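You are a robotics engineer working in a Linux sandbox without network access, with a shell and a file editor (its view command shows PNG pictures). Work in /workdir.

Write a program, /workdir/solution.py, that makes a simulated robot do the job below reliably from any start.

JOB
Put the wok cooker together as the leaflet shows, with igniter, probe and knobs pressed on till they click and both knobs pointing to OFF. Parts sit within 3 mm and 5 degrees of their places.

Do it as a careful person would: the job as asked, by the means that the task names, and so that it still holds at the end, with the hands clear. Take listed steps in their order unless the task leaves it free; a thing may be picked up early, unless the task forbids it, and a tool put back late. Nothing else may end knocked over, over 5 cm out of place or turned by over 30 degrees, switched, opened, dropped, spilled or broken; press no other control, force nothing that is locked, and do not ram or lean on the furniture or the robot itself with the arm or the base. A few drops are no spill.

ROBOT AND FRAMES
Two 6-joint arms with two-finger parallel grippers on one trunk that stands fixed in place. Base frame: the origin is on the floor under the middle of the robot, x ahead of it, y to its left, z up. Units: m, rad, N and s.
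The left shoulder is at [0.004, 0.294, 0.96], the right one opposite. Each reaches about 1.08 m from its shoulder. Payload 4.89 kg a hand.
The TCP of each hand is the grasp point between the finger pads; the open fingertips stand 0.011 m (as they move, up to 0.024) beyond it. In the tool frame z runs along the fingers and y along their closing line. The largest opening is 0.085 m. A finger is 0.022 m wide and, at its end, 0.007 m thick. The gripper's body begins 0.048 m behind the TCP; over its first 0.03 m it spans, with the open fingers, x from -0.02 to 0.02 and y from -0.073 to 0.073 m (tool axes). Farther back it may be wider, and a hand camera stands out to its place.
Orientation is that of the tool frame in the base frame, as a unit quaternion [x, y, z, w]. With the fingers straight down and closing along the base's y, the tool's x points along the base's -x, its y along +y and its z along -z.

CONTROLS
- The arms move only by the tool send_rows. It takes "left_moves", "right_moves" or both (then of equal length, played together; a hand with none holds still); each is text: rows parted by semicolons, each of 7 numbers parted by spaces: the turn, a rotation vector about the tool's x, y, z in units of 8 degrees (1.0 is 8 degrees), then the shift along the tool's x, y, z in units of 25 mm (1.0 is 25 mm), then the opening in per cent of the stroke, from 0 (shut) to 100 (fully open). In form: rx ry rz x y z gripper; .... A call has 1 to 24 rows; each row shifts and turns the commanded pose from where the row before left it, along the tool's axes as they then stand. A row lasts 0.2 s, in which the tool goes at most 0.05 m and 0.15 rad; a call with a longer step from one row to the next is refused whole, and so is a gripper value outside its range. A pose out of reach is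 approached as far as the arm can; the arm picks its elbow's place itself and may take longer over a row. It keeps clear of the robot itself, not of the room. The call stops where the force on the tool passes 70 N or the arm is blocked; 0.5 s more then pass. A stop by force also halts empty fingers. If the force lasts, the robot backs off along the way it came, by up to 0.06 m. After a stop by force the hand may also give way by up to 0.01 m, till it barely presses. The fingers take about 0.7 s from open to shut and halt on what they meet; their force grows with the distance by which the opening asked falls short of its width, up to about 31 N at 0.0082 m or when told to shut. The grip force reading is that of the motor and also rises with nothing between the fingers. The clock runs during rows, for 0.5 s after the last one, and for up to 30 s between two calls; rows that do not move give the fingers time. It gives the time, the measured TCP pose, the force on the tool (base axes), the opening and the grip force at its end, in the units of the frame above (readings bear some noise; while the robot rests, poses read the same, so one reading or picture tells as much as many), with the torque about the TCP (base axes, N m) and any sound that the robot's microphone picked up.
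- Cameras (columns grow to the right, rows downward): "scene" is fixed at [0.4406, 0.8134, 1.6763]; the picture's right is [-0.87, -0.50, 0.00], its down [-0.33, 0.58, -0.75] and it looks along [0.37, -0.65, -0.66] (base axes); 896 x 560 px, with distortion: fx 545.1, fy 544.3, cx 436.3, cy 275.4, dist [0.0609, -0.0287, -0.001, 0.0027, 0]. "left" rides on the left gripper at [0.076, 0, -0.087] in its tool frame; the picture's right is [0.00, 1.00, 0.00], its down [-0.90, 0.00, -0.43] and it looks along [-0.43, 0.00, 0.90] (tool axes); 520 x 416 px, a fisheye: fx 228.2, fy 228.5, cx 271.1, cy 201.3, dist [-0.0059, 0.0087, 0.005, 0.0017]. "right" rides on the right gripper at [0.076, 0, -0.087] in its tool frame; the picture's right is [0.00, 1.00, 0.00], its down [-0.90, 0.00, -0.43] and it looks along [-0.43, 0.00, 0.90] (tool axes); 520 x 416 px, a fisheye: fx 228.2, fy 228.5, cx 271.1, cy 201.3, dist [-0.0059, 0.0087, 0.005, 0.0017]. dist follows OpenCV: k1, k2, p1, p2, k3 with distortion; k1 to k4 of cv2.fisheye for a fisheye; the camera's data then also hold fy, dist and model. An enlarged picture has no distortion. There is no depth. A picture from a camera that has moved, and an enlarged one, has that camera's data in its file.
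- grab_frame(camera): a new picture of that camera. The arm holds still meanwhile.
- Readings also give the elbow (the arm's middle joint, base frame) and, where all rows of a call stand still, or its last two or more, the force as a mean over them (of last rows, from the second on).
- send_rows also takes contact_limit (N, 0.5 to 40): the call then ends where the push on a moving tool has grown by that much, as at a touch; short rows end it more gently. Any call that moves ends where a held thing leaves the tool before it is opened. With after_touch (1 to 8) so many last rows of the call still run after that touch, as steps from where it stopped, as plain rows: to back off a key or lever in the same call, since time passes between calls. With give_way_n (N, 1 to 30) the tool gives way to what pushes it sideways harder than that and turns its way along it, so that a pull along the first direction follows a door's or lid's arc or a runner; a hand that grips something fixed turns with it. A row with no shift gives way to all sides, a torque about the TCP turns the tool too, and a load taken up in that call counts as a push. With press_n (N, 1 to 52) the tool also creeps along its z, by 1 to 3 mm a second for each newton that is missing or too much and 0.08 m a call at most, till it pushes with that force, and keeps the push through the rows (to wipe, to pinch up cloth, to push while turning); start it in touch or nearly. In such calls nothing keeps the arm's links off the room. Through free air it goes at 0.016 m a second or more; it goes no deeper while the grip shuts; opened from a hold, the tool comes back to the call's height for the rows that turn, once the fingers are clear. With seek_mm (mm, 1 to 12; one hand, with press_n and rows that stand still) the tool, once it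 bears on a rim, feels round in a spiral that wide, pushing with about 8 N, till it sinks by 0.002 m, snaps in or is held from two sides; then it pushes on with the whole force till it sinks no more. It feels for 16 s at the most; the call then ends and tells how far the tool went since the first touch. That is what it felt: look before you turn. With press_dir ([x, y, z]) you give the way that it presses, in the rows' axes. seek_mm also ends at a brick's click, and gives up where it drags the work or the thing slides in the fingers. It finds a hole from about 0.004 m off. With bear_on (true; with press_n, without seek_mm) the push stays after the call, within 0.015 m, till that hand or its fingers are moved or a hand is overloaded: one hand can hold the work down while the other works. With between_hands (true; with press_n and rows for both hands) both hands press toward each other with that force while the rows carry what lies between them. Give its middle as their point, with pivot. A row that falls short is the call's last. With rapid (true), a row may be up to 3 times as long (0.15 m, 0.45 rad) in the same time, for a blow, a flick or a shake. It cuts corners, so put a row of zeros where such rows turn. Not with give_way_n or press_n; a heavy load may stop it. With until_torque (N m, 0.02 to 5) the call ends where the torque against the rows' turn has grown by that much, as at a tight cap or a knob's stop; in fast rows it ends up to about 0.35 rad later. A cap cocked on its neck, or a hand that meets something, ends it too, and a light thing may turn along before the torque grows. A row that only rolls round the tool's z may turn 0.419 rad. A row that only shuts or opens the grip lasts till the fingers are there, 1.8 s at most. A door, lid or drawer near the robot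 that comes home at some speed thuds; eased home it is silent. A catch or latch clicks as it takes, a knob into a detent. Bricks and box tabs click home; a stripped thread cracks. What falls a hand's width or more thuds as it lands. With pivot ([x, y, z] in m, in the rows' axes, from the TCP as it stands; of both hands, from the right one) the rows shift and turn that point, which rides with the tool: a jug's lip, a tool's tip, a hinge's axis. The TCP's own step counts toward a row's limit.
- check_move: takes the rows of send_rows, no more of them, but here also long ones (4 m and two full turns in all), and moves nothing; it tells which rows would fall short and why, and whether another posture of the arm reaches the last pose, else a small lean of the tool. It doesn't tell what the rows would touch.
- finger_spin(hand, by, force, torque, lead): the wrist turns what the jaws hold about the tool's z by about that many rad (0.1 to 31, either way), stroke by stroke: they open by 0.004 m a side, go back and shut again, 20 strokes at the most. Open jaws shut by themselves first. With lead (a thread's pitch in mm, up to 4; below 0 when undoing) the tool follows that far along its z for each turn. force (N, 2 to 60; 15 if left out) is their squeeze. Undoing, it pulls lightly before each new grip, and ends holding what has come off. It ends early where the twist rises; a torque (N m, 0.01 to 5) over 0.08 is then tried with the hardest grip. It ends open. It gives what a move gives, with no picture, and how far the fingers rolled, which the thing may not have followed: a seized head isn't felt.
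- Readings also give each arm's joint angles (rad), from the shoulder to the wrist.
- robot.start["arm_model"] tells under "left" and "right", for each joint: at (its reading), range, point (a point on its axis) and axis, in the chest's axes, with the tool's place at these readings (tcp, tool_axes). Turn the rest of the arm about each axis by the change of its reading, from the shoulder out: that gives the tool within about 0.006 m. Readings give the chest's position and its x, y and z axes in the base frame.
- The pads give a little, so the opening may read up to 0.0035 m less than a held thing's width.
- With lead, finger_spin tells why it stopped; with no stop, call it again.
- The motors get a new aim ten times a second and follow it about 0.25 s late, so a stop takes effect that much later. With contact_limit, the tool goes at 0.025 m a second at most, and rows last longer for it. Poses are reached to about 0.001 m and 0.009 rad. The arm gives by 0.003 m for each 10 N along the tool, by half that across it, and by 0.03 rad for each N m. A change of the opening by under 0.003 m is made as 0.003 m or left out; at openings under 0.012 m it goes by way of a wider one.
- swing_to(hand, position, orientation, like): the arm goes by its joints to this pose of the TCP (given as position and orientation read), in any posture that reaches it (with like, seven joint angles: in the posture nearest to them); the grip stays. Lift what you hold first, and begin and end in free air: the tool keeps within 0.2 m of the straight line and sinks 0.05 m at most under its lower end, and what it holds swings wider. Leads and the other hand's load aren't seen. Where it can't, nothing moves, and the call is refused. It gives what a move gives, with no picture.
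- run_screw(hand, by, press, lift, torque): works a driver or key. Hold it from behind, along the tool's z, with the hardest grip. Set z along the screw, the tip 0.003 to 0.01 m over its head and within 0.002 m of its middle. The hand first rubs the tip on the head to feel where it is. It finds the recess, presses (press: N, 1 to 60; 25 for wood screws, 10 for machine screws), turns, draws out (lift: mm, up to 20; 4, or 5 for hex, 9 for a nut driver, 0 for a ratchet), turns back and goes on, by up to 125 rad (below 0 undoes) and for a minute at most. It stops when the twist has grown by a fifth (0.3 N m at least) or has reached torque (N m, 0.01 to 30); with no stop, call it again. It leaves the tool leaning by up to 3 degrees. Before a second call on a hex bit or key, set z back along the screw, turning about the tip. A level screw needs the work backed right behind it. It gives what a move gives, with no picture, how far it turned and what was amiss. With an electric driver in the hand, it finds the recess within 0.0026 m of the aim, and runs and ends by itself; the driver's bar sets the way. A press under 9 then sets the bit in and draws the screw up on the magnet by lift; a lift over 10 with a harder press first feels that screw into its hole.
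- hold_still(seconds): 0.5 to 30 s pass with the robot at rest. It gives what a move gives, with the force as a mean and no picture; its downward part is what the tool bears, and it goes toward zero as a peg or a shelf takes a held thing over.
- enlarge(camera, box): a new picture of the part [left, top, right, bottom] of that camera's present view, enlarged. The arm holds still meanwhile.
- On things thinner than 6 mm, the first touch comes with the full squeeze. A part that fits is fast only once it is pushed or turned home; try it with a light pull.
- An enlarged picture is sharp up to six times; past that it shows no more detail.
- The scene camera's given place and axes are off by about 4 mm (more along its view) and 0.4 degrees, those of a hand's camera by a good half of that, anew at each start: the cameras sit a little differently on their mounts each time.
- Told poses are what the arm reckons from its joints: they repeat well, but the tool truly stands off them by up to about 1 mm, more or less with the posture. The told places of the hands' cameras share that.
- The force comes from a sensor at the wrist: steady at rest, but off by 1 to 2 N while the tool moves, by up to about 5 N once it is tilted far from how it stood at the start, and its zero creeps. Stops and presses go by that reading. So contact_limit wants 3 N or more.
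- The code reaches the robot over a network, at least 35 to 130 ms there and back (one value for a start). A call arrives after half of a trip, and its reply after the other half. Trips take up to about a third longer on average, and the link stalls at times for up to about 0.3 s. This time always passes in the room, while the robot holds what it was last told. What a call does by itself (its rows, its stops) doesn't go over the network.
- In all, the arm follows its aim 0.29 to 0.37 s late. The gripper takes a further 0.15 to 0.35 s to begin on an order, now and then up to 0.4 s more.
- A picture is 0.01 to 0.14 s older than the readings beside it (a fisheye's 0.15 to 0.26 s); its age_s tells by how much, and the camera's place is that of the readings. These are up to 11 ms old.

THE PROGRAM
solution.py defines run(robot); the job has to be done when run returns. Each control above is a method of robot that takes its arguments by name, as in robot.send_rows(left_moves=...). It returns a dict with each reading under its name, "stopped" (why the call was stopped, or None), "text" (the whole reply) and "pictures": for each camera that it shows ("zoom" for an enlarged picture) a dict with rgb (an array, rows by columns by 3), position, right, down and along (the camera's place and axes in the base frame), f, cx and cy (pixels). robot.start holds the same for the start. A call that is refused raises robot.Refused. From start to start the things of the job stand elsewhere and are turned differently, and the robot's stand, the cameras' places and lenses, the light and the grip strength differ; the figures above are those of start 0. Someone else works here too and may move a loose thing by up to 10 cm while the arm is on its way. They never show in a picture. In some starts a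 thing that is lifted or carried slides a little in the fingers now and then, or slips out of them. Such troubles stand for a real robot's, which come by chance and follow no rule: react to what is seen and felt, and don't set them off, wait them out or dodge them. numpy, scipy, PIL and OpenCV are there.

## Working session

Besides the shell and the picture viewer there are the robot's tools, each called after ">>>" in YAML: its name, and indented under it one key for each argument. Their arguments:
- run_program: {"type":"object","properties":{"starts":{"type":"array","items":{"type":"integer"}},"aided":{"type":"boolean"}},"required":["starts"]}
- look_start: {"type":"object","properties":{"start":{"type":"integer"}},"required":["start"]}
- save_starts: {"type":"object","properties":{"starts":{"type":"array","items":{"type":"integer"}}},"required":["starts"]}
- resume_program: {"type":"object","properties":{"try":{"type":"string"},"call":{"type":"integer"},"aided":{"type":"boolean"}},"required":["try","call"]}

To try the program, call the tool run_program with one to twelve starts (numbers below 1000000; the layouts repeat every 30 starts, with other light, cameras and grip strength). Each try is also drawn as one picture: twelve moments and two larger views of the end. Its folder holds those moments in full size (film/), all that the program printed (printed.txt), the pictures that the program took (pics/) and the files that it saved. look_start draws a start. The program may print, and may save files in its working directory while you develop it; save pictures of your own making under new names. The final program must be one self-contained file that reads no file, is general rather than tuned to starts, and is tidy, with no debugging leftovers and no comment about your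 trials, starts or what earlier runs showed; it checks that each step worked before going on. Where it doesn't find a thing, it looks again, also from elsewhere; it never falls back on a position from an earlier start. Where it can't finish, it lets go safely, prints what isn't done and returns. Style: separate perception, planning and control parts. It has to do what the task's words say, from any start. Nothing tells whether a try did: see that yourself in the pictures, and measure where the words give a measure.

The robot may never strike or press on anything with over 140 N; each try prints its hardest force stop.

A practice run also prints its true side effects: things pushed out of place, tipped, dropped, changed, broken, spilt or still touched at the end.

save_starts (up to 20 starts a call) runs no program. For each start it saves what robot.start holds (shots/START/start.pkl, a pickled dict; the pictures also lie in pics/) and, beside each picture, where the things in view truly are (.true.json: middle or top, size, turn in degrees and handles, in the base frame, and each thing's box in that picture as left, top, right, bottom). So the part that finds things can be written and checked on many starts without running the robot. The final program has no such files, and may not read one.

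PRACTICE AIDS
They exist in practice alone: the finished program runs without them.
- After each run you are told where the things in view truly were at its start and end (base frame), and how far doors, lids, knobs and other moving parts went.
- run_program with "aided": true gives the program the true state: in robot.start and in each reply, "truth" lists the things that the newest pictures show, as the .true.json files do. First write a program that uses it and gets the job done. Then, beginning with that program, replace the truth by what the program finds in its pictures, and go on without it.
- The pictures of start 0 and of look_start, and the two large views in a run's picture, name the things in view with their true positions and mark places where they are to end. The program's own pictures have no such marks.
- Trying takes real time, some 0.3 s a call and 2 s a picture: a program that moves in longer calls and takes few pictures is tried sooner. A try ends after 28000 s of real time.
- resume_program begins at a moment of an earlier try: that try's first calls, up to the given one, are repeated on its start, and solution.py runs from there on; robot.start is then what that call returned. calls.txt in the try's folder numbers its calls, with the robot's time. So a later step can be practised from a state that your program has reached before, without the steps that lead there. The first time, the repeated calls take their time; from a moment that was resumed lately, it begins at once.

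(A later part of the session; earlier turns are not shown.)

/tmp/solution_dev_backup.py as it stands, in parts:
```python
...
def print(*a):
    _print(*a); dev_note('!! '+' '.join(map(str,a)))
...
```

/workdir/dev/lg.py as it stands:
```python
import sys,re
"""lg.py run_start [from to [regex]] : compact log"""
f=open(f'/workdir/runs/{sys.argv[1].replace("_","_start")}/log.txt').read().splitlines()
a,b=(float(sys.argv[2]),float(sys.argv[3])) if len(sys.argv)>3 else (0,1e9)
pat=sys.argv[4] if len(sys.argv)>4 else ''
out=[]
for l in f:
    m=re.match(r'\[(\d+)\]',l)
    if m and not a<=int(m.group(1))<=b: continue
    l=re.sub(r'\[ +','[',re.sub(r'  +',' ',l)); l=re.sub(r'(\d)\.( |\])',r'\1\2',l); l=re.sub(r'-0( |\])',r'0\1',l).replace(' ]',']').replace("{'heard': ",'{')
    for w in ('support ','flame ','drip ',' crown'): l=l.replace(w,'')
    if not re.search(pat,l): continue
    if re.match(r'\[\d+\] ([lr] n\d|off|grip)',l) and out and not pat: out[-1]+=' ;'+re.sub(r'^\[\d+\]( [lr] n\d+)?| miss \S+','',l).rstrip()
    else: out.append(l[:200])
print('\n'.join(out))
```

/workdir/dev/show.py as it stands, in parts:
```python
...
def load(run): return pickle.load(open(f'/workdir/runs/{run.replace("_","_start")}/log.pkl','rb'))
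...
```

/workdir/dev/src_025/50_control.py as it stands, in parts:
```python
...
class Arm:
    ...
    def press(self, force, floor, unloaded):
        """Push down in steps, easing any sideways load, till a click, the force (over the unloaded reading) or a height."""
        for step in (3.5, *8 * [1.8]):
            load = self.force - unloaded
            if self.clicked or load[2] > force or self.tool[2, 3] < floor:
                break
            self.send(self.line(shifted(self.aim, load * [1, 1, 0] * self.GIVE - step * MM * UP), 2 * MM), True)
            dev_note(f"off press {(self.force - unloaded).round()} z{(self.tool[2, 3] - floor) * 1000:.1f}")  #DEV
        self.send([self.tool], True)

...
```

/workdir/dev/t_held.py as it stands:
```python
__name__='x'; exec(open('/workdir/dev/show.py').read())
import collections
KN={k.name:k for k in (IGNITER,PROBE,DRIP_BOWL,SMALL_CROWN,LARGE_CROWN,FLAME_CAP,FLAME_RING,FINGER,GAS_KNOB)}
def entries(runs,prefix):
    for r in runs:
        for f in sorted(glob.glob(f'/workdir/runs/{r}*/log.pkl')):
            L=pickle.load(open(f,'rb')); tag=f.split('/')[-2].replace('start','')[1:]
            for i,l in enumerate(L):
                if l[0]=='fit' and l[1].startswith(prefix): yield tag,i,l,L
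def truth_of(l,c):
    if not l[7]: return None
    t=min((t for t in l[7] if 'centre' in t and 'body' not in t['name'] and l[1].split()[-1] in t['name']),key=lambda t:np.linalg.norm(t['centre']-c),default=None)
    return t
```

```bash
cd /workdir && python3 dev/lg.py 025_4250 556 580 '.' | cut -c1-200; python3 dev/lg.py 025_4037 200 222 '.' | cut -c1-200; python3 - <<'EOF'
import pickle
L=pickle.load(open('/workdir/runs/025_start4250/log.pkl','rb'))
import re
for l in L[272:290]:
    if l[0]=='reply':
        t=l[2]; print(round(l[1],1),re.findall(r'right_position: \S+ \S+ \S+|right_force: \S+ \S+ \S+|heard.*',t))
EOF
```

```text
[556] #271 held knob: c0.82 s0.78 n200 mv[0.6 0 -0.3] tn[0.2 2 0.6] | [-1.1 0.3 1] t0
[556] #272 assembly: c0.77 s0.70 n80 mv[0 0.4 0.5] tn[0 -0.1 0.1] | [0.4 -0.2 0.1] t0
[562] r n17 9 miss 15.6 F[1 1 -1] w14.0 touch 
[562] off [0 -0.1 10.6]
[563] off press [4 3 1] z-0.1
[564] off [0.2 0.2 7.8]
[564] off [0.2 0.2 7.8]
[565] off press [2 1 0] z6.9
[566] off press [2 0 1] z6.1
[567] off press [0 1 -1] z3.6
[568] off press [0 0 2] z3.4
[569] r n1 miss 3.6 F[-1 1 5] w14.0 
[569] off press [0 0 5] z3.2
[570] r n1 miss 5.2 F[-1 1 7] w14.0 
[570] off press [0 0 6] z3.1
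[571] r n1 miss 6.9 F[-1 0 10] w14.0 
[571] off press [0 0 10] z3.0
[572] r n1 miss 8.4 F[-1 1 13] w14.0 
[572] off press [-1 0 13] z2.7
[572] r n1 miss 10.2 F[-2 0 15] w14.0 
[572] off press [-1 0 15] z2.7
[576] !! Trouble: the knob did not click.
[580] #290 follow: c0.22 s0.49 n215 mv[-1.5 0.5 0] tn[0 0 0.3] | [1.9 -0.3 0.6] t0
[200] #93 follow: c0.49 s0.58 n517 mv[-0.5 -0.3 0] tn[0 0 -0.1] | [0.7 0.2 0.7] t0
[200] == grey left cost 0.0 tilt 0/0 gap 7 grip 1
[203] #95 pick grey: c0.66 s0.66 n313 mv[0.5 0.4 -0.6] tn[0.3 -0.3 0] | [0.4 -0.7 1] t0
[210] grip 20.4 reads 0.0
[219] #104 inspect: 1.18 [0.66 0.506 0.922] t0
[219] !! Trouble: the grip on the grey failed.
[222] #106 follow: c0.50 s0.59 n513 mv[-1.3 -0.4 0] tn[0 0 -0.1] | [1.5 0.4 0.7] t0
[222] == grey left cost 0.0 tilt 0/0 gap 7 grip 1
559.6 ['right_position: [0.7749, 0.045, 1.0229]', 'right_force: [-0.8, 0.6, 0.1]']
562.4 ['right_position: [0.775, 0.0449, 1.0073]', 'right_force: [0.8, 1.0, -1.4]']
563.4 ['right_position: [0.7751, 0.0452, 1.0046]', 'right_force: [2.7, 3.3, 0.9]']
564.3 ['right_position: [0.7752, 0.0452, 1.0045]', 'right_force: [0.5, 1.5, 0.4]']
565.4 ['right_position: [0.7753, 0.0452, 1.0011]', 'right_force: [1.2, 1.1, -0.2]']
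566.2 ['right_position: [0.7753, 0.0452, 1.0003]', 'right_force: [0.7, 0.9, 0.7]']
567.1 ['right_position: [0.7755, 0.0452, 0.9978]', 'right_force: [-0.3, 1.5, -0.7]']
568.0 ['right_position: [0.7755, 0.0452, 0.9976]', 'right_force: [-0.7, 0.9, 1.7]']
568.9 ['right_position: [0.7755, 0.0452, 0.9974]', 'right_force: [-0.6, 1.0, 4.9]']
569.8 ['right_position: [0.7755, 0.0452, 0.9973]', 'right_force: [-1.0, 0.7, 6.6]']
570.6 ['right_position: [0.7755, 0.0453, 0.9972]', 'right_force: [-1.1, 0.5, 9.9]']
571.5 ['right_position: [0.7755, 0.0454, 0.9969]', 'right_force: [-1.4, 0.9, 12.7]']
572.4 ['right_position: [0.7755, 0.0455, 0.9969]', 'right_force: [-1.6, 0.2, 14.8]']
573.3 ['right_position: [0.7755, 0.0452, 0.9978]', 'right_force: [2.3, 2.3, 0.2]']
574.6 ['right_position: [0.775, 0.0459, 0.9977]', 'right_force: [-0.8, 0.9, 0.0]']
576.0 ['right_position: [0.7638, 0.0459, 1.0447]', 'right_force: [-0.5, 0.7, -1.0]']
580.1 ['right_position: [0.8165, 0.0264, 1.1769]', 'right_force: [0.4, 1.2, -0.1]']
```

```bash
cd /workdir && sed -i 's/for step in (3.5, \*8 \* \[1.8\]):/for step in (3.5, *16 * [1.8]):/' src/50_control.py && cat src/00_head.py && sed -n '1,/^class Shape/p' src/10_geometry.py
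```

```text
"""Assemble the wok cooker as its leaflet shows.

Sections: geometry, models, perception, planning, control, and the job itself.
Poses are 4 x 4 matrices in the base frame; lengths are in metres unless a name says mm.
"""
import copy
import itertools
from dataclasses import dataclass
from functools import cached_property, lru_cache

import cv2
import numpy as np
from scipy import ndimage
from scipy.spatial.transform import Rotation

MM = 0.001
DEG = np.pi / 180
EX, EY, UP = np.eye(3)


# ======================================================================================
# Geometry
# ======================================================================================

def unit(v):
    v = np.asarray(v, float)
    return v / np.maximum(np.linalg.norm(v, axis=-1, keepdims=True), 1e-12)


def pose(rotation=None, position=(0, 0, 0)):
    T = np.eye(4)
    if rotation is not None:
        T[:3, :3] = rotation
    T[:3, 3] = position
    return T


def turn(vector):
    """Rotation matrix (or matrices) of a rotation vector."""
    return Rotation.from_rotvec(vector).as_matrix()


def turn_vector(rotation):
    return Rotation.from_matrix(rotation).as_rotvec()


def turn_onto(a, b):
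    """The shortest rotation that takes direction a to direction b."""
    axis = np.cross(a, b)
    if np.linalg.norm(axis) < 1e-9:
        axis = np.cross(a, EX if abs(a[0]) < 0.9 else EY) * 1e-12
    return turn(unit(axis * 1e6) * np.arctan2(np.linalg.norm(axis), np.dot(a, b)))


def inverse(T):
    return np.linalg.inv(T)


def apply(T, points):
    """Points carried by a pose; a stack of poses gives a stack of point sets."""
    if T.ndim == 2:
        return np.asarray(points) @ T[:3, :3].T + T[:3, 3]
    return points @ T[:, :3, :3].transpose(0, 2, 1) + T[:, None, :3, 3]


def shifted(T, offset):
    T = T.copy()
    T[..., :3, 3] += offset
    return T


def turned_about(T, rotation, point):
    return pose(rotation, point - rotation @ point) @ T


def angle_between(a, b):
    return np.arccos(np.clip(np.sum(unit(a) * unit(b), axis=-1), -1, 1))


def poses_from(rotations, positions):
    poses = np.zeros((len(positions), 4, 4))
    poses[:, :3, :3], poses[:, :3, 3], poses[:, 3, 3] = rotations, positions, 1
    return poses


def pose_steps(poses, lever=0.32):
    """The size of each step along a row of poses: its shift, or its turn times a lever if that is more."""
    shifts = np.linalg.norm(np.diff(poses[:, :3, 3], axis=0), axis=1)
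    turns = np.linalg.norm(turn_vector(poses[1:, :3, :3] @ poses[:-1, :3, :3].transpose(0, 2, 1)), axis=1)
    return np.maximum(shifts, lever * turns)


def between(A, B, share):
    return pose(turn(share * turn_vector(B[:3, :3] @ A[:3, :3].T)) @ A[:3, :3], A[:3, 3] + share * (B[:3, 3] - A[:3, 3]))


def lattice(*axes):
    return np.stack(np.meshgrid(*axes, indexing="ij"), -1)


def spaced(low, high, step):
    return np.linspace(low, high, int(np.ceil((high - low) / step - 1e-6)) + 1)


class Solid:
    """A solid made from a counter-clockwise outline (given in mm) and placed by a frame."""

    CELL, MARGIN = 0.25 * MM, 12 * MM

    def __init__(self, outline, frame=None, drawn=None):
        self.outline = np.array(outline, float) * MM
        self.frame = np.eye(4) if frame is None else frame
        self.drawn = range(len(outline)) if drawn is None else drawn  # corners that show as edges
        self.sides = np.roll(self.outline, -1, 0) - self.outline
        self.normals = unit(self.sides[:, ::-1] * [1, -1])
        before = np.roll(self.sides, 1, 0)
        self.convex = before[:, 0] * self.sides[:, 1] >= before[:, 1] * self.sides[:, 0]

    def open_sides(self):
        return range(len(self.outline))

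    @cached_property
    def table(self):
        """Signed distance to the outline on a grid."""
        low, high = self.outline.min(0) - self.MARGIN, self.outline.max(0) + self.MARGIN
        p = lattice(*(np.arange(a, b, self.CELL) for a, b in zip(low, high)))
        distance, inside = np.full(p.shape[:2], np.inf), np.zeros(p.shape[:2], bool)
        for i, (a, side) in enumerate(zip(self.outline, self.sides)):
            d = p - a
            if i in self.open_sides():
                along = np.clip(d @ side / (side @ side), 0, 1)
                distance = np.minimum(distance, np.linalg.norm(d - along[..., None] * side, axis=-1))
            if side[1]:
                inside ^= ((d[..., 1] < 0) != (d[..., 1] < side[1])) & (d[..., 0] < d[..., 1] * side[0] / side[1])
        return low, np.where(inside, -distance, distance).astype(np.float32)

    def flat_distance(self, u, v):
        low, table = self.table
        u, v = (u - low[0]) / self.CELL, (v - low[1]) / self.CELL
        i, j = np.clip(u, 0, table.shape[0] - 1), np.clip(v, 0, table.shape[1] - 1)
        near = table[(i + 0.5).astype(np.intp), (j + 0.5).astype(np.intp)]
        return near + np.sqrt((u - i) ** 2 + (v - j) ** 2) * (0.9 * self.CELL)

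    def placed(self, T):
        moved = copy.copy(self)
        moved.frame = T @ self.frame
        return moved

    def local(self, points):
        return (points - self.frame[:3, 3]) @ self.frame[:3, :3]

    def crossing(self, starts, heading):
        """How far rays run till they enter and till they leave the solid's bounding box."""
        ends = (self.box[:, None] - self.local(starts)) / (heading @ self.frame[:3, :3] + 1e-12)
        return ends.min(0).max(1), ends.max(0).min(1)


class Lathe(Solid):
    """The outline (r, z) swept round the z axis."""

    @cached_property
    def box(self):
        (_, bottom), (radius, top) = self.outline.min(0), self.outline.max(0)
        return np.array([(-radius, -radius, bottom), (radius, radius, top)])

    def open_sides(self):
        return [i for i, (a, side) in enumerate(zip(self.outline, self.sides)) if a[0] > 0 or side[0]]

    def distance(self, points):
        p = self.local(points)
        return self.flat_distance(np.sqrt(p[..., 0] ** 2 + p[..., 1] ** 2) + 1e-6, p[..., 2])

    @staticmethod
    def swept(rz, angle):
        rz = np.broadcast_to(rz, (len(angle), 2))
        return np.stack([rz[:, 0] * np.cos(angle), rz[:, 0] * np.sin(angle), rz[:, 1]], 1)

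    def creases(self, step):
        """Edge samples as (point, tangent, normals of the two faces, convex)."""
        for i in self.drawn:
            if self.outline[i, 0] > 0:
                n = int(np.clip(2 * np.pi * self.outline[i, 0] / step, 8, 160))
                a = (np.arange(n) + 0.5) * 2 * np.pi / n
                yield (self.swept(self.outline[i], a), self.swept([1, 0], a + np.pi / 2),
                       self.swept(self.normals[i - 1], a), self.swept(self.normals[i], a), self.convex[i])

    def limbs(self, eye, step):
        """Samples of the lines where the round sides turn away from the eye."""
        e = self.local(eye)
        for i, (a, side, n) in enumerate(zip(self.outline, self.sides, self.normals)):
            length = np.linalg.norm(side)
            if n[0] < 0.3 or length < 2.5 * MM or i not in self.drawn:
                continue
            c = (n[0] * a[0] - n[1] * (e[2] - a[1])) / (n[0] * np.hypot(e[0], e[1]) + 1e-9)
            if abs(c) < 1:
                count = int(length / step) + 1
                rz = np.tile(a + side * ((np.arange(count) + 0.5) / count)[:, None], (2, 1))
                angle = np.arctan2(e[1], e[0]) + np.repeat([-1, 1], count) * np.arccos(c)
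                yield self.swept(rz, angle), self.swept(side / length, angle), self.swept(n, angle)

    def skin(self, step):
        for i in self.open_sides():
            a, side = self.outline[i], self.sides[i]
            for t in spaced(0, 1, step / np.linalg.norm(side))[:-1]:
                rz = a + t * side
                angle = spaced(0, 2 * np.pi, step / max(rz[0], 1e-4))[:-1]
                yield self.swept(rz, angle)


class Prism(Solid):
    """The outline (x, z) drawn out along y to a thickness (in mm)."""

    def __init__(self, outline, thickness, frame=None, drawn=None):
        super().__init__(outline, frame, drawn)
        self.half = thickness * MM / 2
        self.box = np.insert([self.outline.min(0), self.outline.max(0)], 1, [-self.half, self.half], axis=1)

    def distance(self, points):
        p = self.local(points)
        a, b = self.flat_distance(p[..., 0], p[..., 2]), np.abs(p[..., 1]) - self.half
        return np.minimum(np.maximum(a, b), 0) + np.sqrt(np.maximum(a, 0) ** 2 + np.maximum(b, 0) ** 2)

    @staticmethod
    def lifted(xz, y, count):
        xz = np.broadcast_to(xz, (count, 2))
        return np.stack([xz[:, 0], np.broadcast_to(y, count), xz[:, 1]], 1)

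    def creases(self, step):
        for i in self.drawn:
            a, side = self.outline[i], self.sides[i]
            n = int(2 * self.half / step) + 1
            t = (np.arange(n) + 0.5) / n
            yield (self.lifted(a, (2 * t - 1) * self.half, n), np.tile(EY, (n, 1)),
                   self.lifted(self.normals[i - 1], 0, n), self.lifted(self.normals[i], 0, n), self.convex[i])
            if (i + 1) % len(self.outline) in self.drawn:
                n = int(np.linalg.norm(side) / step) + 1
                t = (np.arange(n) + 0.5) / n
                for sign in (-1, 1):
                    yield (self.lifted(a + t[:, None] * side, sign * self.half, n), self.lifted(unit(side), 0, n),
                           self.lifted(self.normals[i], 0, n), np.tile(sign * EY, (n, 1)), True)

    def limbs(self, eye, step):
        return ()

    def skin(self, step):
        rim = np.vstack([a + side * spaced(0, 1, step / np.linalg.norm(side))[:-1, None]
                         for a, side in zip(self.outline, self.sides)])
        for y in spaced(-self.half, self.half, step):
            yield self.lifted(rim, y, len(rim))
        face = lattice(*(spaced(a, b, step) for a, b in zip(self.outline.min(0), self.outline.max(0)))).reshape(-1, 2)
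        face = face[self.flat_distance(*face.T) < -step / 3]
        for y in (-self.half, self.half):
            yield self.lifted(face, y, len(face))


def block(x0, x1, width, z0, z1, frame=None, drawn=None):
    return Prism([(x0, z0), (x1, z0), (x1, z1), (x0, z1)], width, frame, drawn)


def line_mark(corners, normal=UP, closed=True):
    """A mark on a surface, as straight pieces (from, to, surface normal) between corners given in mm."""
    corners = np.array(corners, float) * MM
    pieces = list(zip(corners, np.roll(corners, -1, 0)))
    return [(a, b, np.array(normal, float)) for a, b in (pieces if closed else pieces[:-1])]


def bar_mark(x0, x1, y, width, z):
    return line_mark([(x0, y - width / 2, z), (x1, y - width / 2, z), (x1, y + width / 2, z), (x0, y + width / 2, z)])


def round_mark(x, y, z, radius):
    return line_mark([(x + radius * np.cos(a), y + radius * np.sin(a), z) for a in np.arange(24) * 15 * DEG])


def girdle_mark(z, radius):
    """A line round the side of a cylinder."""
    return [(a, b, unit((a + b) * [1, 1, 0])) for a, b, _ in round_mark(0, 0, z, radius)]


class Shape:
```

```bash
cd /workdir && cat src/40_planning.py
```

```text
# ======================================================================================
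# Planning: reach, clearance, paths, viewpoints and grips
# ======================================================================================

BACK_OFF, LIFT = 48 * MM, 32 * MM  # the straight strokes along the fingers and upwards at a grip
WIDE_GAP, NARROW_GAP = 7 * MM, 3 * MM  # between each open pad and the part
CAMERA_PLACE, CAMERA_TILT = np.array([76, 0, -87]) * MM, 25.4 * DEG


class Kinematics:
    """One arm with its elbow up. A posture is (heading, shoulder, elbow, hand pitch, hand swing, hand roll)."""

    UPPER_ARM, FOREARM, WRIST_SIDE, WRIST_LINK, HAND = 0.425, 0.392, 0.134, 0.1, 0.242
    LOW = np.array([-2.0, -1.0, 0.25, -1.5, -1.15, -2.9])
    HIGH = np.array([2.0, 1.6, 2.6, 1.15, 1.15, 2.9])

    def __init__(self, side, chest):
        self.sign = 1 if side == "left" else -1
        self.base = np.add(chest, [0.06, 0.42 * self.sign, 0])

    @staticmethod
    def axes(heading):
        c, s = np.cos(heading), np.sin(heading)
        return np.stack([c, s, 0 * c], -1), np.stack([-s, c, 0 * c], -1)

    def postures(self, tools):
        x, z = tools[..., :3, 0], tools[..., :3, 2]
        wrist = tools[..., :3, 3] - self.HAND * z - self.base
        aside = np.arcsin(np.minimum(self.WRIST_SIDE / np.hypot(wrist[..., 0], wrist[..., 1]), 1))
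        heading = np.arctan2(wrist[..., 1], wrist[..., 0]) + self.sign * aside
        ahead, left = self.axes(heading)
        swing = np.arcsin(np.clip(np.sum(z * left, -1), -1, 1))
        pitch = np.arctan2(-np.sum(z * ahead, -1), -z[..., 2])
        link = np.cos(pitch)[..., None] * ahead - np.sin(pitch)[..., None] * UP
        end = wrist - self.WRIST_LINK * link
        out, up = np.sum(end * ahead, -1), end[..., 2]
        bend = (out ** 2 + up ** 2 - self.UPPER_ARM ** 2 - self.FOREARM ** 2) / (2 * self.UPPER_ARM * self.FOREARM)
        elbow = np.arccos(np.clip(bend, -1, 1))
        shoulder = np.arctan2(out, up) - np.arctan2(self.FOREARM * np.sin(elbow),
                                                    self.UPPER_ARM + self.FOREARM * np.cos(elbow))
        roll = np.arctan2(np.sum(np.cross(x, link) * z, -1), -np.sum(link * x, -1))
        return np.stack([heading, shoulder, elbow, pitch, swing, roll], -1)

    def links(self, postures):
        """The tool poses of postures, and points along the forearm and the wrist."""
        ahead, left = self.axes(postures[:, 0])
        _, shoulder, elbow, pitch, swing, roll = postures.T[..., None]
        joint = self.base + self.UPPER_ARM * (np.sin(shoulder) * ahead + np.cos(shoulder) * UP)
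        end = joint + self.FOREARM * (np.sin(shoulder + elbow) * ahead + np.cos(shoulder + elbow) * UP)
        link = np.cos(pitch) * ahead - np.sin(pitch) * UP
        corner = end - self.sign * self.WRIST_SIDE * left
        wrist = corner + self.WRIST_LINK * link
        z = np.sin(swing) * left - np.cos(swing) * (np.sin(pitch) * ahead + np.cos(pitch) * UP)
        x = -np.cos(roll) * link - np.sin(roll) * np.cross(z, link)
        points = [0.5 * joint + 0.5 * end, 0.25 * joint + 0.75 * end, end, (end + corner) / 2, corner, wrist]
        return poses_from(np.stack([x, np.cross(z, x), z], -1), wrist + self.HAND * z), np.stack(points, 1)

    def allows(self, postures):
        return np.all((postures > self.LOW) & (postures < self.HIGH), axis=-1)

    def strain(self, tools):
        """The cost of holding the tool at each pose; infinite out of reach or where the camera meets the arm."""
        postures = self.postures(tools)
        _, _, elbow, _, swing, roll = postures.T
        cost = 2 * np.maximum(0.7 - elbow, 0) ** 2 + 0.3 * swing ** 2 + 0.04 * roll ** 2
        cost[~self.allows(postures)] = np.inf
        near = np.flatnonzero(np.isfinite(cost))
        camera = apply(tools[near], CAMERA_PLACE[None] - 0.01 * UP)
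        cost[near[np.linalg.norm(self.links(postures[near])[1][:, :3] - camera, axis=2).min(1) < 0.115]] = np.inf
        return cost


def backed_off(tools, distance=BACK_OFF):
    return shifted(tools, -distance * tools[..., :3, 2])


def rolling_poses():
    """Tool poses with the shut fingertips' lowest edge at the origin and along x."""
    return np.array([pose(turn(EX * pitch * DEG)) @ shifted(grip.tool, np.sign(pitch) * 6.5 * MM * EY)
                     for grip in grip_at(np.zeros(3), -UP, EY, 0, 0) for pitch in (0, 15, -15, 30, -30)])


@lru_cache(None)
def pushing_poses(opening):
    """Tool poses, closing across y, with the lower fingertip about at the origin."""
    poses = []
    for lean, pitch in itertools.product(np.array([0, 20, -20, 34, -34, 41, -41, 48, -48, 56, -56]) * DEG, (0, 20 * DEG, -20 * DEG)):
        R = turn(EX * pitch) @ turn(EY * lean)
        middle = R @ EX * -np.sign(lean) * (opening / 2 + 3.25 * MM * (opening > 0))
        poses += [shifted(grip.tool, np.array([x, 0, z]) * MM) for grip in grip_at(middle, R @ -UP, R @ EX, opening, 0)
                  for x in (0, 2, -2) for z in (0, 2, 4) if lean or not opening]
    return np.array(poses)


@dataclass
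class Rating:
    """For each arm and grip: the cost at one place, the part's pose that achieves it, and the pads' gap."""
    cost: np.ndarray
    pose: np.ndarray
    gap: np.ndarray


@dataclass
class Move:
    """One carry of a part, to its seat or to a place where it can be gripped anew."""
    cost: float
    part: Part
    side: str
    grip: Grip
    source: np.ndarray
    gap: float
    target: np.ndarray
    seat: object


@dataclass
class Nudge:
    """A fingertip pushes a lying plug lengthwise, or bears down on it and rolls it."""
    cost: float
    part: Part
    side: str
    tool: np.ndarray    # where the stroke begins
    opening: float
    rolls: bool
    stroke: np.ndarray  # of the hand
    shift: np.ndarray   # of the plug


class Planner:
    REGRIP = 2.0  # the cost of putting a part down on the way
    NUDGE = 0.4   # the cost of shifting a plug before it is gripped
    TIGHT = 1.5   # the cost of a grip from which on that is worth a thought
    ARM_RADIUS = 0.06
    LITTER = 0.06  # how high things may stand on the counter unknown to the scene

    def __init__(self, scene, kinematics):
        self.scene, self.kinematics = scene, kinematics
        self.setbacks = []  # (kind, side, tool pose) of grips that did not work

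    def gaps(self, tools, spheres, things, far):
        """The room round each sphere at each tool pose, up to far; behind the work stand things not modelled."""
        points = apply(tools, spheres[:, :3]).reshape(-1, 3)
        radii = np.tile(spheres[:, 3], len(tools))
        reach = radii + np.tile(np.broadcast_to(far, len(spheres)), len(tools))
        rear = self.scene.rear(points[:, 1]) + np.minimum(0.7 * (points[:, 2] - self.scene.counter), 0.2)
        distance = np.minimum(self.scene.distance(points, things, reach), 0.8 * (rear - points[:, 0]))
        return (distance - radii).reshape(len(tools), len(spheres))

    def arm_gaps(self, side, tools, things):
        arm = self.kinematics[side]
        points = arm.links(arm.postures(tools))[1]
        distance = self.scene.distance(points.reshape(-1, 3), things, self.ARM_RADIUS + 0.05)
        return distance.reshape(points.shape[:2]).min(1) - self.ARM_RADIUS

    def crowding(self, tools, opening, things):
        """The cost of the hand's nearness to things; infinite where it would touch one."""
        spheres = hand_spheres(round(opening, 4))
        share = (self.gaps(tools, spheres, things, spheres[:, 4]) / spheres[:, 4]).min(1)
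        return np.where(share > 0.05, 3.5 * np.maximum(1 - share, 0) ** 2, np.inf)

    def path(self, side, start, goal, opening, load=None):
        """Closely spaced tool poses from start to goal, arched as far as it takes to clear everything.

        load is (part, its pose in the tool frame).
        """
        arm, spheres = self.kinematics[side], hand_spheres(round(opening, 4))[::2, :4]
        things = self.scene.things(*(load or ())[:1])
        if load:
            skin = apply(load[1], load[0].kind.shape.skin(12 * MM))
            spheres = np.vstack([spheres, np.column_stack([skin, np.zeros(len(skin))])])
        first, last = arm.postures(start), arm.postures(goal)
        best = None
        for rise in (0, 0.03, 0.06, 0.1, 0.15, 0.22, 0.3):
            raised = [posture - rise * np.eye(6)[1] for posture in (first, last)]
            postures = np.vstack([np.linspace(first, raised[0], 8), np.linspace(*raised, 60), np.linspace(raised[1], last, 8)])
            tools = arm.links(postures)[0]
            lowest = (apply(tools, spheres[:, :3])[..., 2] - spheres[:, 3]).min(1)
            room = np.minimum.reduce([self.gaps(tools, spheres, things, 0.03).min(1), self.arm_gaps(side, tools, things),
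                                      np.maximum(lowest - self.scene.counter - self.LITTER, 0.008)])
            way = np.gradient(np.cumsum(np.append(0, pose_steps(tools))))
            cost = rise + 60 * np.sum(way * np.maximum(1 - room / 0.03, 0) ** 3)
            if best is None or cost < best[0]:
                best = cost, tools
            if room.min() > 0.03:
                break
        return best[1]

    def viewpoint(self, side, now, point, azimuth, elevation, distance, above_axis=16 * DEG):
        """A tool pose whose camera sees the point, clear of the fingers, from about the given direction."""
        wish = turn(UP * azimuth * DEG) @ turn(EY * elevation * DEG) @ EX
        sights = unit(wish + lattice(np.arange(-0.15, 1.3, 0.15), np.arange(-0.45, 0.5, 0.15), [0]).reshape(-1, 3))
        sight_in_tool = turn(EY * (above_axis - CAMERA_TILT)) @ UP
        level = np.array([turn_onto(DOWN @ sight_in_tool, sight) @ DOWN for sight in sights])
        rolls = np.arange(-165, 166, 15) * DEG
        rotations = np.concatenate([turn(sights * roll) @ level for roll in rolls])
        sights = np.tile(sights, (len(rolls), 1))
        tools = poses_from(rotations, point - distance * sights - rotations @ CAMERA_PLACE)
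        arm = self.kinematics[side]
        cost = (arm.strain(tools) + 3 * angle_between(sights, wish)
                + 0.25 * np.abs(arm.postures(tools) - arm.postures(now)).max(1))
        order = np.argsort(cost)[:200]
        tools = tools[order[np.isfinite(cost[order])]]
        things = self.scene.things()
        free = (self.gaps(tools, hand_spheres(STROKE)[::2], things, 0.03).min(1, initial=1) > 0.025)
        free &= self.arm_gaps(side, tools, things) > 0.025
        return tools[np.argmax(free)] if free.any() else None

    def sighting(self, side, goal, width, load, aside):
        """A tool pose above goal, and some way aside of it if there is room, so that the load leaves its place in view."""
        (part, held), things = load, self.scene.things(load[0])
        tools = np.array([shifted(goal, height * UP + shift * unit(goal[:3, 1] * [1, 1, 0]))
                          for height in (LIFT, LIFT + 0.02) for shift in (aside, -aside, 0)])
        skin = apply(held, part.kind.shape.skin(6 * MM))
        spheres = np.vstack([hand_spheres(round(width, 4))[:, :4], np.column_stack([skin, np.zeros(len(skin))])])
        cost = self.kinematics[side].strain(tools) - 100 * np.minimum(self.gaps(tools, spheres, things, 0.012).min(1), 0.012)
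        return tools[np.argmin(cost + [0, 0, 0.6, 0.2, 0.2, 0.8])]

    @staticmethod
    def holds(kind, T):
        """Every way to grip a part from above: the grip's number, the part's equivalent pose, the tool's pose."""
        spins = np.eye(4)[None]
        if kind.round:
            topmost = np.arctan2(T[2, 1], T[2, 0]) if abs(T[2, 2]) < 0.99 else 0
            spins = poses_from(turn(np.outer(topmost + np.arange(0, 360, 10) * DEG, UP)), np.zeros((36, 3)))
        index, poses = np.tile(np.arange(len(kind.grips)), len(spins)), np.repeat(T @ spins, len(kind.grips), 0)
        tools = poses @ np.array([grip.tool for grip in kind.grips])[index]
        downward = tools[:, 2, 2] < -0.2
        return index[downward], poses[downward], tools[downward]

    def effort(self, side, tools):
        """The cost of gripping at each pose, with the strokes before and after, as far as reach goes."""
        arm = self.kinematics[side]
        cost = arm.strain(tools) + 0.4 * np.arccos(np.clip(-tools[:, 2, 2], -1, 1)) ** 2
        for stroke in (backed_off(tools), shifted(tools, LIFT * UP)):
            near = np.flatnonzero(np.isfinite(cost))
            cost[near[~arm.allows(arm.postures(stroke[near]))]] = np.inf
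        return cost

    def distrust(self, kind, side, tools):
        """The cost of poses that are like those at which the hand has failed before."""
        return sum(1.5 * ((np.linalg.norm(tools[:, :3, 3] - tool[:3, 3], axis=1) < 0.03)
                          & (np.sum(tools[:, :3, :3] * tool[:3, :3], axis=(1, 2)) > 2.7))
                   for k, s, tool in self.setbacks if k is kind and s == side)

    def rate(self, kind, T, things, gaps):
        """Rate all grips on a part at pose T among the things."""
        index, poses, tools = self.holds(kind, T)
        widths = np.array([grip.width for grip in kind.grips])[index]
        effort = np.array([self.effort(side, tools) for side in self.kinematics])
        for row, side in zip(effort, self.kinematics):
            near = np.flatnonzero(np.isfinite(row))
            row[near[self.arm_gaps(side, tools[near], things) < 0.015]] = np.inf
            row += self.distrust(kind, side, tools)
        crowding = np.full((len(gaps), len(tools)), np.inf)
        for width in np.unique(widths):
            live = np.flatnonzero((widths == width) & np.isfinite(effort).any(0))
            shut = self.stroke_crowding(tools[live], [lift * UP for lift in (0, 0.014, LIFT)], width, things)
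            live, shut = live[np.isfinite(shut)], shut[np.isfinite(shut)]
            backs = [-back * tools[live, :3, 2] for back in (0, 0.012, 0.03, BACK_OFF)]
            for row, gap in zip(crowding, gaps):
                opened = self.stroke_crowding(tools[live], backs, width + 2 * gap, things + [(kind.shape, T)])
                row[live] = np.maximum(shut, opened) + 0.3 * (gap < max(gaps))
        cost = effort + crowding.min(0)
        per_grip = np.where(index == np.arange(len(kind.grips))[:, None], cost[:, None], np.inf)
        best = per_grip.argmin(2)
        return Rating(per_grip.min(2), poses[best], np.array(gaps)[crowding.argmin(0)][best])

    def rate_seat(self, part, seat):
        place = shifted(self.scene.cooker @ seat.place, seat.drop * MM * UP)
        rating = self.rate(part.kind, place, self.scene.things(part), [NARROW_GAP])
        rating.pose = shifted(rating.pose, -seat.drop * MM * UP)
        if self.scene.obstructed(part, place):
            rating.cost += np.inf
        if seat.clicks:  # a hand that leans far presses badly
            rating.cost += [3 * ramp(angle_between(grip.tool[:3, 2], -UP), 46 * DEG, 66 * DEG) for grip in part.kind.grips]
        return rating

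    def stroke_crowding(self, tools, offsets, opening, things):
        worst = np.zeros(len(tools))
        for offset in offsets:
            live = np.flatnonzero(np.isfinite(worst))
            worst[live] = np.maximum(worst[live], self.crowding(shifted(tools, offset)[live], opening, things))
        return worst

    def waystations(self, part):
        """Free resting poses for a part on the boards and the cooker's top, with the least cost of each grip there."""
        kind, things = part.kind, self.scene.things(part)
        headings = turn(np.outer(np.arange(12), UP) * 30 * DEG)
        attitudes = [np.eye(3)] if kind.round else list(headings)
        for R in (turn(np.array(side) * DEG) for side in kind.sides):
            if kind.shape is PLUG or part.pose[2, 2] < 0.5 and (kind.round or R[2] @ part.pose[2, :3] > -0.85):
                attitudes += list(headings @ R)
        spots = np.vstack([apply(T, lattice(*(spaced(a + 0.02, b - 0.02, 0.03) for a, b in shape.solids[0].box.T[:2]),
                                            [0]).reshape(-1, 3)) for shape, T in self.scene.fixtures()])
        stations, bounds = [], []
        for R in attitudes:
            skin = kind.shape.skin(6 * MM) @ R.T
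            foot = (skin.min(0) + skin.max(0)) / 2 * [1, 1, 0] + skin[:, 2].min() * UP
            outline = cv2.convexHull(np.float32(skin[:, :2] - foot[:2]))[:, 0]
            outline = np.vstack([outline * (1 + 0.012 / np.linalg.norm(outline, axis=1, keepdims=True)), outline / 2, [(0, 0)]])
            points = (spots[:, None] + np.insert(outline, 2, 0, axis=1)).reshape(-1, 3)
            borne = self.scene.distance(points - 3 * MM * UP, self.scene.fixtures()).reshape(len(spots), -1).max(1) < -2 * MM
            free = self.scene.distance(points + 8 * MM * UP, things).reshape(len(spots), -1).min(1) > 7 * MM
            places = poses_from(R, spots[borne & free] - foot)
            index, _, tools = self.holds(kind, pose(R, -foot))
            above = np.array([(apply(tool, hand_spheres(round(kind.grips[i].width + 2 * NARROW_GAP, 4))[:, :3])[:, 2]
                               - hand_spheres(STROKE)[:, 3]).min() > 0 for i, tool in zip(index, tools)])
            index, tools = index[above], tools[above]
            for place in places:
                bound = np.full((len(self.kinematics), len(kind.grips)), np.inf)
                for row, side in zip(bound, self.kinematics):
                    np.minimum.at(row, index, self.effort(side, shifted(tools, place[:3, 3] + foot)))
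                stations.append(place)
                bounds.append(bound)
        return stations, np.array(bounds)

    def best_move(self, parts, seats):
        """The cheapest next carry that leads one of the parts to one of the seats; None if there is none."""
        picks = {part: self.rate(part.kind, part.pose, self.scene.things(part), [WIDE_GAP, NARROW_GAP]) for part in parts}
        places = {part: {seat: self.rate_seat(part, seat) for seat in seats if seat.kind is part.kind} for part in parts}
        moves = [self.move(part, picks[part], place, 0, seat) for part in parts for seat, place in places[part].items()
                 if part.kind.shows_heading(part.pose)]
        for part in sorted(parts, key=lambda part: picks[part].cost.min()):
            finish = np.min([place.cost for place in places[part].values()], axis=0)
            limit = min([move.cost for move in moves], default=np.inf)
            if picks[part].cost.min() + finish.min() + self.REGRIP + 0.5 < limit:
                moves += self.detours(part, picks[part], finish, limit)
        return min((move for move in moves if np.isfinite(move.cost)), key=lambda move: move.cost, default=None)

    def move(self, part, pick, place, rest, seat):
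        cost = pick.cost + place.cost + rest + [grip.cost for grip in part.kind.grips]
        best = np.unravel_index(np.argmin(cost), cost.shape)
        return Move(cost[best], part, list(self.kinematics)[best[0]], part.kind.grips[best[1]], pick.pose[best],
                    pick.gap[best], place.pose[best], seat)

    def detours(self, part, pick, finish, limit):
        """The first carry of the best route by one or two waystations, which are rated in full only as needed."""
        stations, costs = self.waystations(part)
        grips, ratings = np.array([grip.cost for grip in part.kind.grips]), {}
        for _ in range(40 if stations else 0):
            by_one = (costs + grips + finish).min((1, 2)) + self.REGRIP
            onward = costs + by_one[:, None, None]
            by_two = (costs + grips + onward.min(0)).reshape(len(stations), -1)
            rest = np.minimum(by_one, by_two.min(1) + self.REGRIP)
            total = (pick.cost + grips + costs).min((1, 2)) + rest
            route = [np.argmin(total)]
            if not total[route[0]] < limit:
                break
            if rest[route[0]] < by_one[route[0]]:
                route.append(onward.reshape(len(stations), -1)[:, by_two[route[0]].argmin()].argmin())
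            unrated = [k for k in route if k not in ratings]
            if not unrated:
                return [self.move(part, pick, ratings[route[0]], rest[route[0]], None)]
            for k in unrated:
                ratings[k] = self.rate(part.kind, stations[k], self.scene.things(part), [WIDE_GAP])
                costs[k] = ratings[k].cost
            if len(ratings) % 12 < len(unrated):
                costs[[k not in ratings for k in range(len(stations))]] += 0.25
        return []

    def can_shift(self, part, T, shift):
        """Whether a plug at pose T has a free way over level ground that is known to be there."""
        skin = apply(T, PLUG.skin(3 * MM))
        floor, things = skin[:, 2].min(), self.scene.things(part)
        flank = skin[skin[:, 2] > floor + 4 * MM]
        rooms = [self.scene.distance(flank + share * shift, things).min() for share in np.linspace(0, 1, 12)]
        end = apply(T, PLUG.middle) + shift
        borne = self.scene.distance(np.array([[*end[:2], floor - 5 * MM]]), things)[0] < -2 * MM
        return borne and min(rooms) > min(rooms[0], 0) - 0.7 * MM and (shift[0] > 0 or end[0] > self.scene.front - 10 * MM)

    def nudge(self, part, T, shift):
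        """The best way to shift a plug that lies at pose T; its cost is infinite if there is none."""
        axis = unit(T[:3, 2] * [1, 1, 0])
        rolls = abs(shift @ axis) < 1 * MM
        axis = axis if rolls else unit(shift)
        if rolls:
            point, stroke = apply(T, 10 * MM * UP) + 7 * MM * UP - shift / 2, 2 * shift
        else:
            point, stroke = apply(T, PLUG.middle) - 29 * MM * axis, shift + 5 * MM * axis
        frame = pose(np.column_stack([np.cross(axis, UP), axis, UP]), point)
        things = self.scene.things(part) + [(COOKER, shifted(self.scene.cooker, 4 * MM * UP))]
        nudges = []
        for opening in (0,) if rolls else (0, STROKE):
            tools = frame @ (rolling_poses() if rolls else pushing_poses(opening))
            offsets = [share * stroke - back * tools[:, :3, 2] for share in (0, 0.3, 0.6, 1) for back in (0, 0.02, BACK_OFF)]
            cost = self.stroke_crowding(tools, offsets, opening, things) / 3
            for side in self.kinematics:
                total = cost + np.maximum(self.effort(side, tools), self.effort(side, shifted(tools, stroke))) / 3
                total += self.distrust(part.kind, side, tools) / 3
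                total[self.arm_gaps(side, tools, things) < 0.015] = np.inf
                nudges.append(Nudge(total.min(), part, side, tools[total.argmin()], opening, rolls, stroke, shift))
        return min(nudges, key=lambda nudge: nudge.cost)

    def pick_cost(self, part, T):
        return self.rate(part.kind, T, self.scene.things(part), [WIDE_GAP, NARROW_GAP]).cost.min()

    def best_nudge(self, parts):
        """If all the parts are plugs that are hard to get at: the first of the nudges that ease that most."""
        plugs = [part for part in parts if part.kind.shape is PLUG and abs(part.pose[2, 2]) < 0.3]
        best, limit = None, min(self.pick_cost(part, part.pose) for part in parts) if plugs else 0
        for part in plugs if limit > self.TIGHT else []:
            T = self.scene.grounded(part)
            along, aside = unit(T[:3, 2] * [1, 1, 0]), unit(np.cross(T[:3, 2], UP))
            pushes = [push * MM * (along + skew * aside) for push in sorted(range(-90, 91, 15), key=abs)
                      for skew in (0, 0.07, -0.07)][2:]
            for push, roll in itertools.product(pushes, (0, 8, -8, 14, -14)):
                shifts = [shift for shift in (push, roll * MM * aside) if shift.any()]
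                places = [T, shifted(T, push)][:len(shifts)]
                if not shifts or not all(self.can_shift(part, *leg) for leg in zip(places, shifts)):
                    continue
                cost = sum(self.NUDGE + 6 * np.linalg.norm(shift) for shift in shifts)
                if cost < limit:
                    cost += self.pick_cost(part, shifted(part.pose, sum(shifts)))
                if cost < limit:
                    nudges = [self.nudge(part, *leg) for leg in zip(places, shifts)]
                    cost += sum(nudge.cost for nudge in nudges)
                    if cost < limit:
                        best, limit = nudges[0], cost
        return best
```

```bash
cd /workdir && cat dev/mock.py; ls dev/scenes; head -c 900 dev/t_plan2.py; cat dev/build.py
```

```text
"""smoke test of the job code with a kinematic robot and blank pictures replaced by survey pictures"""
import os; os.chdir('/tmp')
exec(open('/workdir/solution.py').read())
import pickle
st=pickle.load(open('/workdir/shots/0/start.pkl','rb'))
class Robot:
    class Refused(Exception): pass
    start=st
    def __init__(s):
        s.T={k:pose(Rotation.from_quat(st[k+'_orientation']).as_matrix(),st[k+'_position']) for k in('left','right')}; s.w={'left':STROKE,'right':STROKE}; s.t=0
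        s.m={k:inverse(s.T[k])@camera_pose(st['pictures'][k]) for k in s.T}
    def reply(s):
        r=dict(clock=s.t,stopped=None,text='')
        for k in s.T: r.update({k+'_position':s.T[k][:3,3].copy(),k+'_orientation':Rotation.from_matrix(s.T[k][:3,:3]).as_quat(),k+'_opening':s.w[k],k+'_force':[0,0,0],k+'_ft_torque':[0,0,0]})
        return r
    def send_rows(s,left_moves=None,right_moves=None,**kw):
        k='left' if left_moves else 'right'; rows=(left_moves or right_moves).split(';'); assert len(rows)<=24
        for r in rows:
            v=np.array(r.split(),float); assert np.linalg.norm(v[:3])*8*DEG<=.15 and np.linalg.norm(v[3:6])<=2 and 0<=v[6]<=100,v
            s.T[k]=s.T[k]@pose(turn(v[:3]*8*DEG),v[3:6]*.025); s.w[k]=v[6]*STROKE/100 or STATE.get('w',0); s.t+=.2
        s.t+=.6; r=s.reply(); r['stopped']='changed by as much' if kw.get('contact_limit')==5 else None; r['heard']='snap' if kw.get('contact_limit',0)>20 else ''; return r
    def hold_still(s,seconds): s.t+=seconds+.6; return s.reply()
    def enlarge(s,camera,box):
        C=s.T[camera]@s.m[camera]; f=228*520/(box[2]-box[0]); assert box[2]>box[0] and box[3]>box[1],box
        return dict(pictures=dict(zoom=dict(rgb=np.random.randint(90,110,(520,520,3),np.uint8),f=f,cx=260-((box[0]+box[2])/2-271)*f/228,cy=260-((box[1]+box[3])/2-201)*f/228,position=C[:3,3],right=C[:3,0],down=C[:3,1],along=C[:3,2])))
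import glob,json,sys
exec(open('/workdir/dev/truth.py').read())
S=int(sys.argv[1]) if len(sys.argv)>1 else 1
sc,tr=truth_scene(S)
if os.path.exists(f'/workdir/dev/scenes/{S}.pkl'):
    d=pickle.load(open(f'/workdir/dev/scenes/{S}.pkl','rb')); sc=Scene(shifted(d['cooker'],UP*(d['counter']+COOKER_HEIGHT-d['cooker'][2,3]))); sc.boards={BOARDS[i]:T for i,T in d['boards']}; sc.parts=[Part(globals()[k],T) for k,T,s in d['parts']]
calibrate_mount=lambda p,m:m
find_cooker=lambda v,h:Fit(sc.cooker,1,1,1)
spigot_shows=lambda T,views: False
_fp=fit_pose
def fit_pose(shape,T,*a,**k):
    if np.random.rand()<.05: _fp(shape,T,*a,**k)
    return Fit(k.get('prior',T) if k.get('prior') is not None else T,.9,.9,50)
find_board=lambda scene,views,low,high:(BOARDS[int(low[1]<sc.middle[1])],Fit(sc.boards[BOARDS[int(low[1]<sc.middle[1])]],1,1,1))
def _find(self,wanted,*a,**k):
    if self.hints: self.scene.parts.append(self.hints[0]); return [self.hints[0]]
    out=[]; wanted=list(wanted)
    for p in sc.parts:
        if p.kind in wanted and not any(p is q for q in self.scene.parts) and np.all(p.middle[:2]>self.low[:2]) and np.all(p.middle[:2]<self.high[:2]):
            wanted.remove(p.kind); p.merit=1.5; out.append(p); self.scene.parts.append(p)
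    return out
Search.find=_find
_dm=dev_move
def dev_move(m): STATE['w']=m.grip.width; _dm(m)
spot_match=lambda *a:[1]
_pr=Arm.press
def _press(self,*a):
    _pr(self,*a); self.clicked=True
Arm.press=_press
run(Robot())
1.pkl
10.pkl
11.pkl
13.pkl
14.pkl
17.pkl
19.pkl
20.pkl
25.pkl
27.pkl
4.pkl
5.pkl
6.pkl
7.pkl
exec(open('/workdir/dev/t_held.py').read())
import os; exec(open('/workdir/dev/truth.py').read())
def scene_of(s):
    sc=unscene(pickle.load(open(f'/workdir/dev/scenes/{s}.pkl','rb'))) if os.path.exists(f'/workdir/dev/scenes/{s}.pkl') else truth_scene(s)[0]; return sc,Planner(sc,{k:Kinematics(k,[0,0,.96]) for k in('left','right')})
if 'plan2' in sys.argv[0]:
  for s in [int(a) for a in sys.argv[1:]] or sorted(int(f.split('/')[-1][:-4]) for f in glob.glob('/workdir/dev/scenes/*.pkl')):
    sc,pl=scene_of(s); out=[]; t0=time.time()
    for step in LEAFLET:
        for _ in range(14):
            seats=sorted([x for x in step if not any(p.seat is x for p in sc.parts)],key=lambda x:-(sc.cooker@x.place)[0,3])
            if not seats: break
            parts=[p for p in sc.loose() if any(p.kind is x.kind for x in seats)]
            if not parts: out.append('unseen '+seats[0].kind.name); breimport sys,glob
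final='final' in sys.argv
src=''.join(open(f).read() for f in sorted(glob.glob('/workdir/src/*.py')))
if final: src=''.join(l for l in src.splitlines(True) if '#DEV' not in l)
else:
    src+='\n\n'+open('/workdir/dev/hooks.py').read()
    for extra in sys.argv[1:]: src+='\n\n'+(open(extra).read() if extra.endswith('.py') else extra)+'\n'
compile(src,'solution.py','exec'); open('/workdir/solution.py','w').write(src); print('built',len(src.splitlines()))
```

```bash
cd /workdir; ls; wc -l src/*.py; cat dev/build.py
```

```text
dev
pics
runs
shots
solution.py
src
start0
    20 src/00_head.py
   333 src/10_geometry.py
   107 src/20_models.py
    60 src/25_colours.py
   157 src/27_kinds.py
   234 src/30_edges.py
   432 src/35_scene.py
   157 src/37_tracking.py
   419 src/40_planning.py
   170 src/50_control.py
   426 src/60_job.py
  2515 total
import sys,glob
final='final' in sys.argv
src=''.join(open(f).read() for f in sorted(glob.glob('/workdir/src/*.py')))
if final: src=''.join(l for l in src.splitlines(True) if '#DEV' not in l)
else:
    src+='\n\n'+open('/workdir/dev/hooks.py').read()
    for extra in sys.argv[1:]: src+='\n\n'+(open(extra).read() if extra.endswith('.py') else extra)+'\n'
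compile(src,'solution.py','exec'); open('/workdir/solution.py','w').write(src); print('built',len(src.splitlines()))
```

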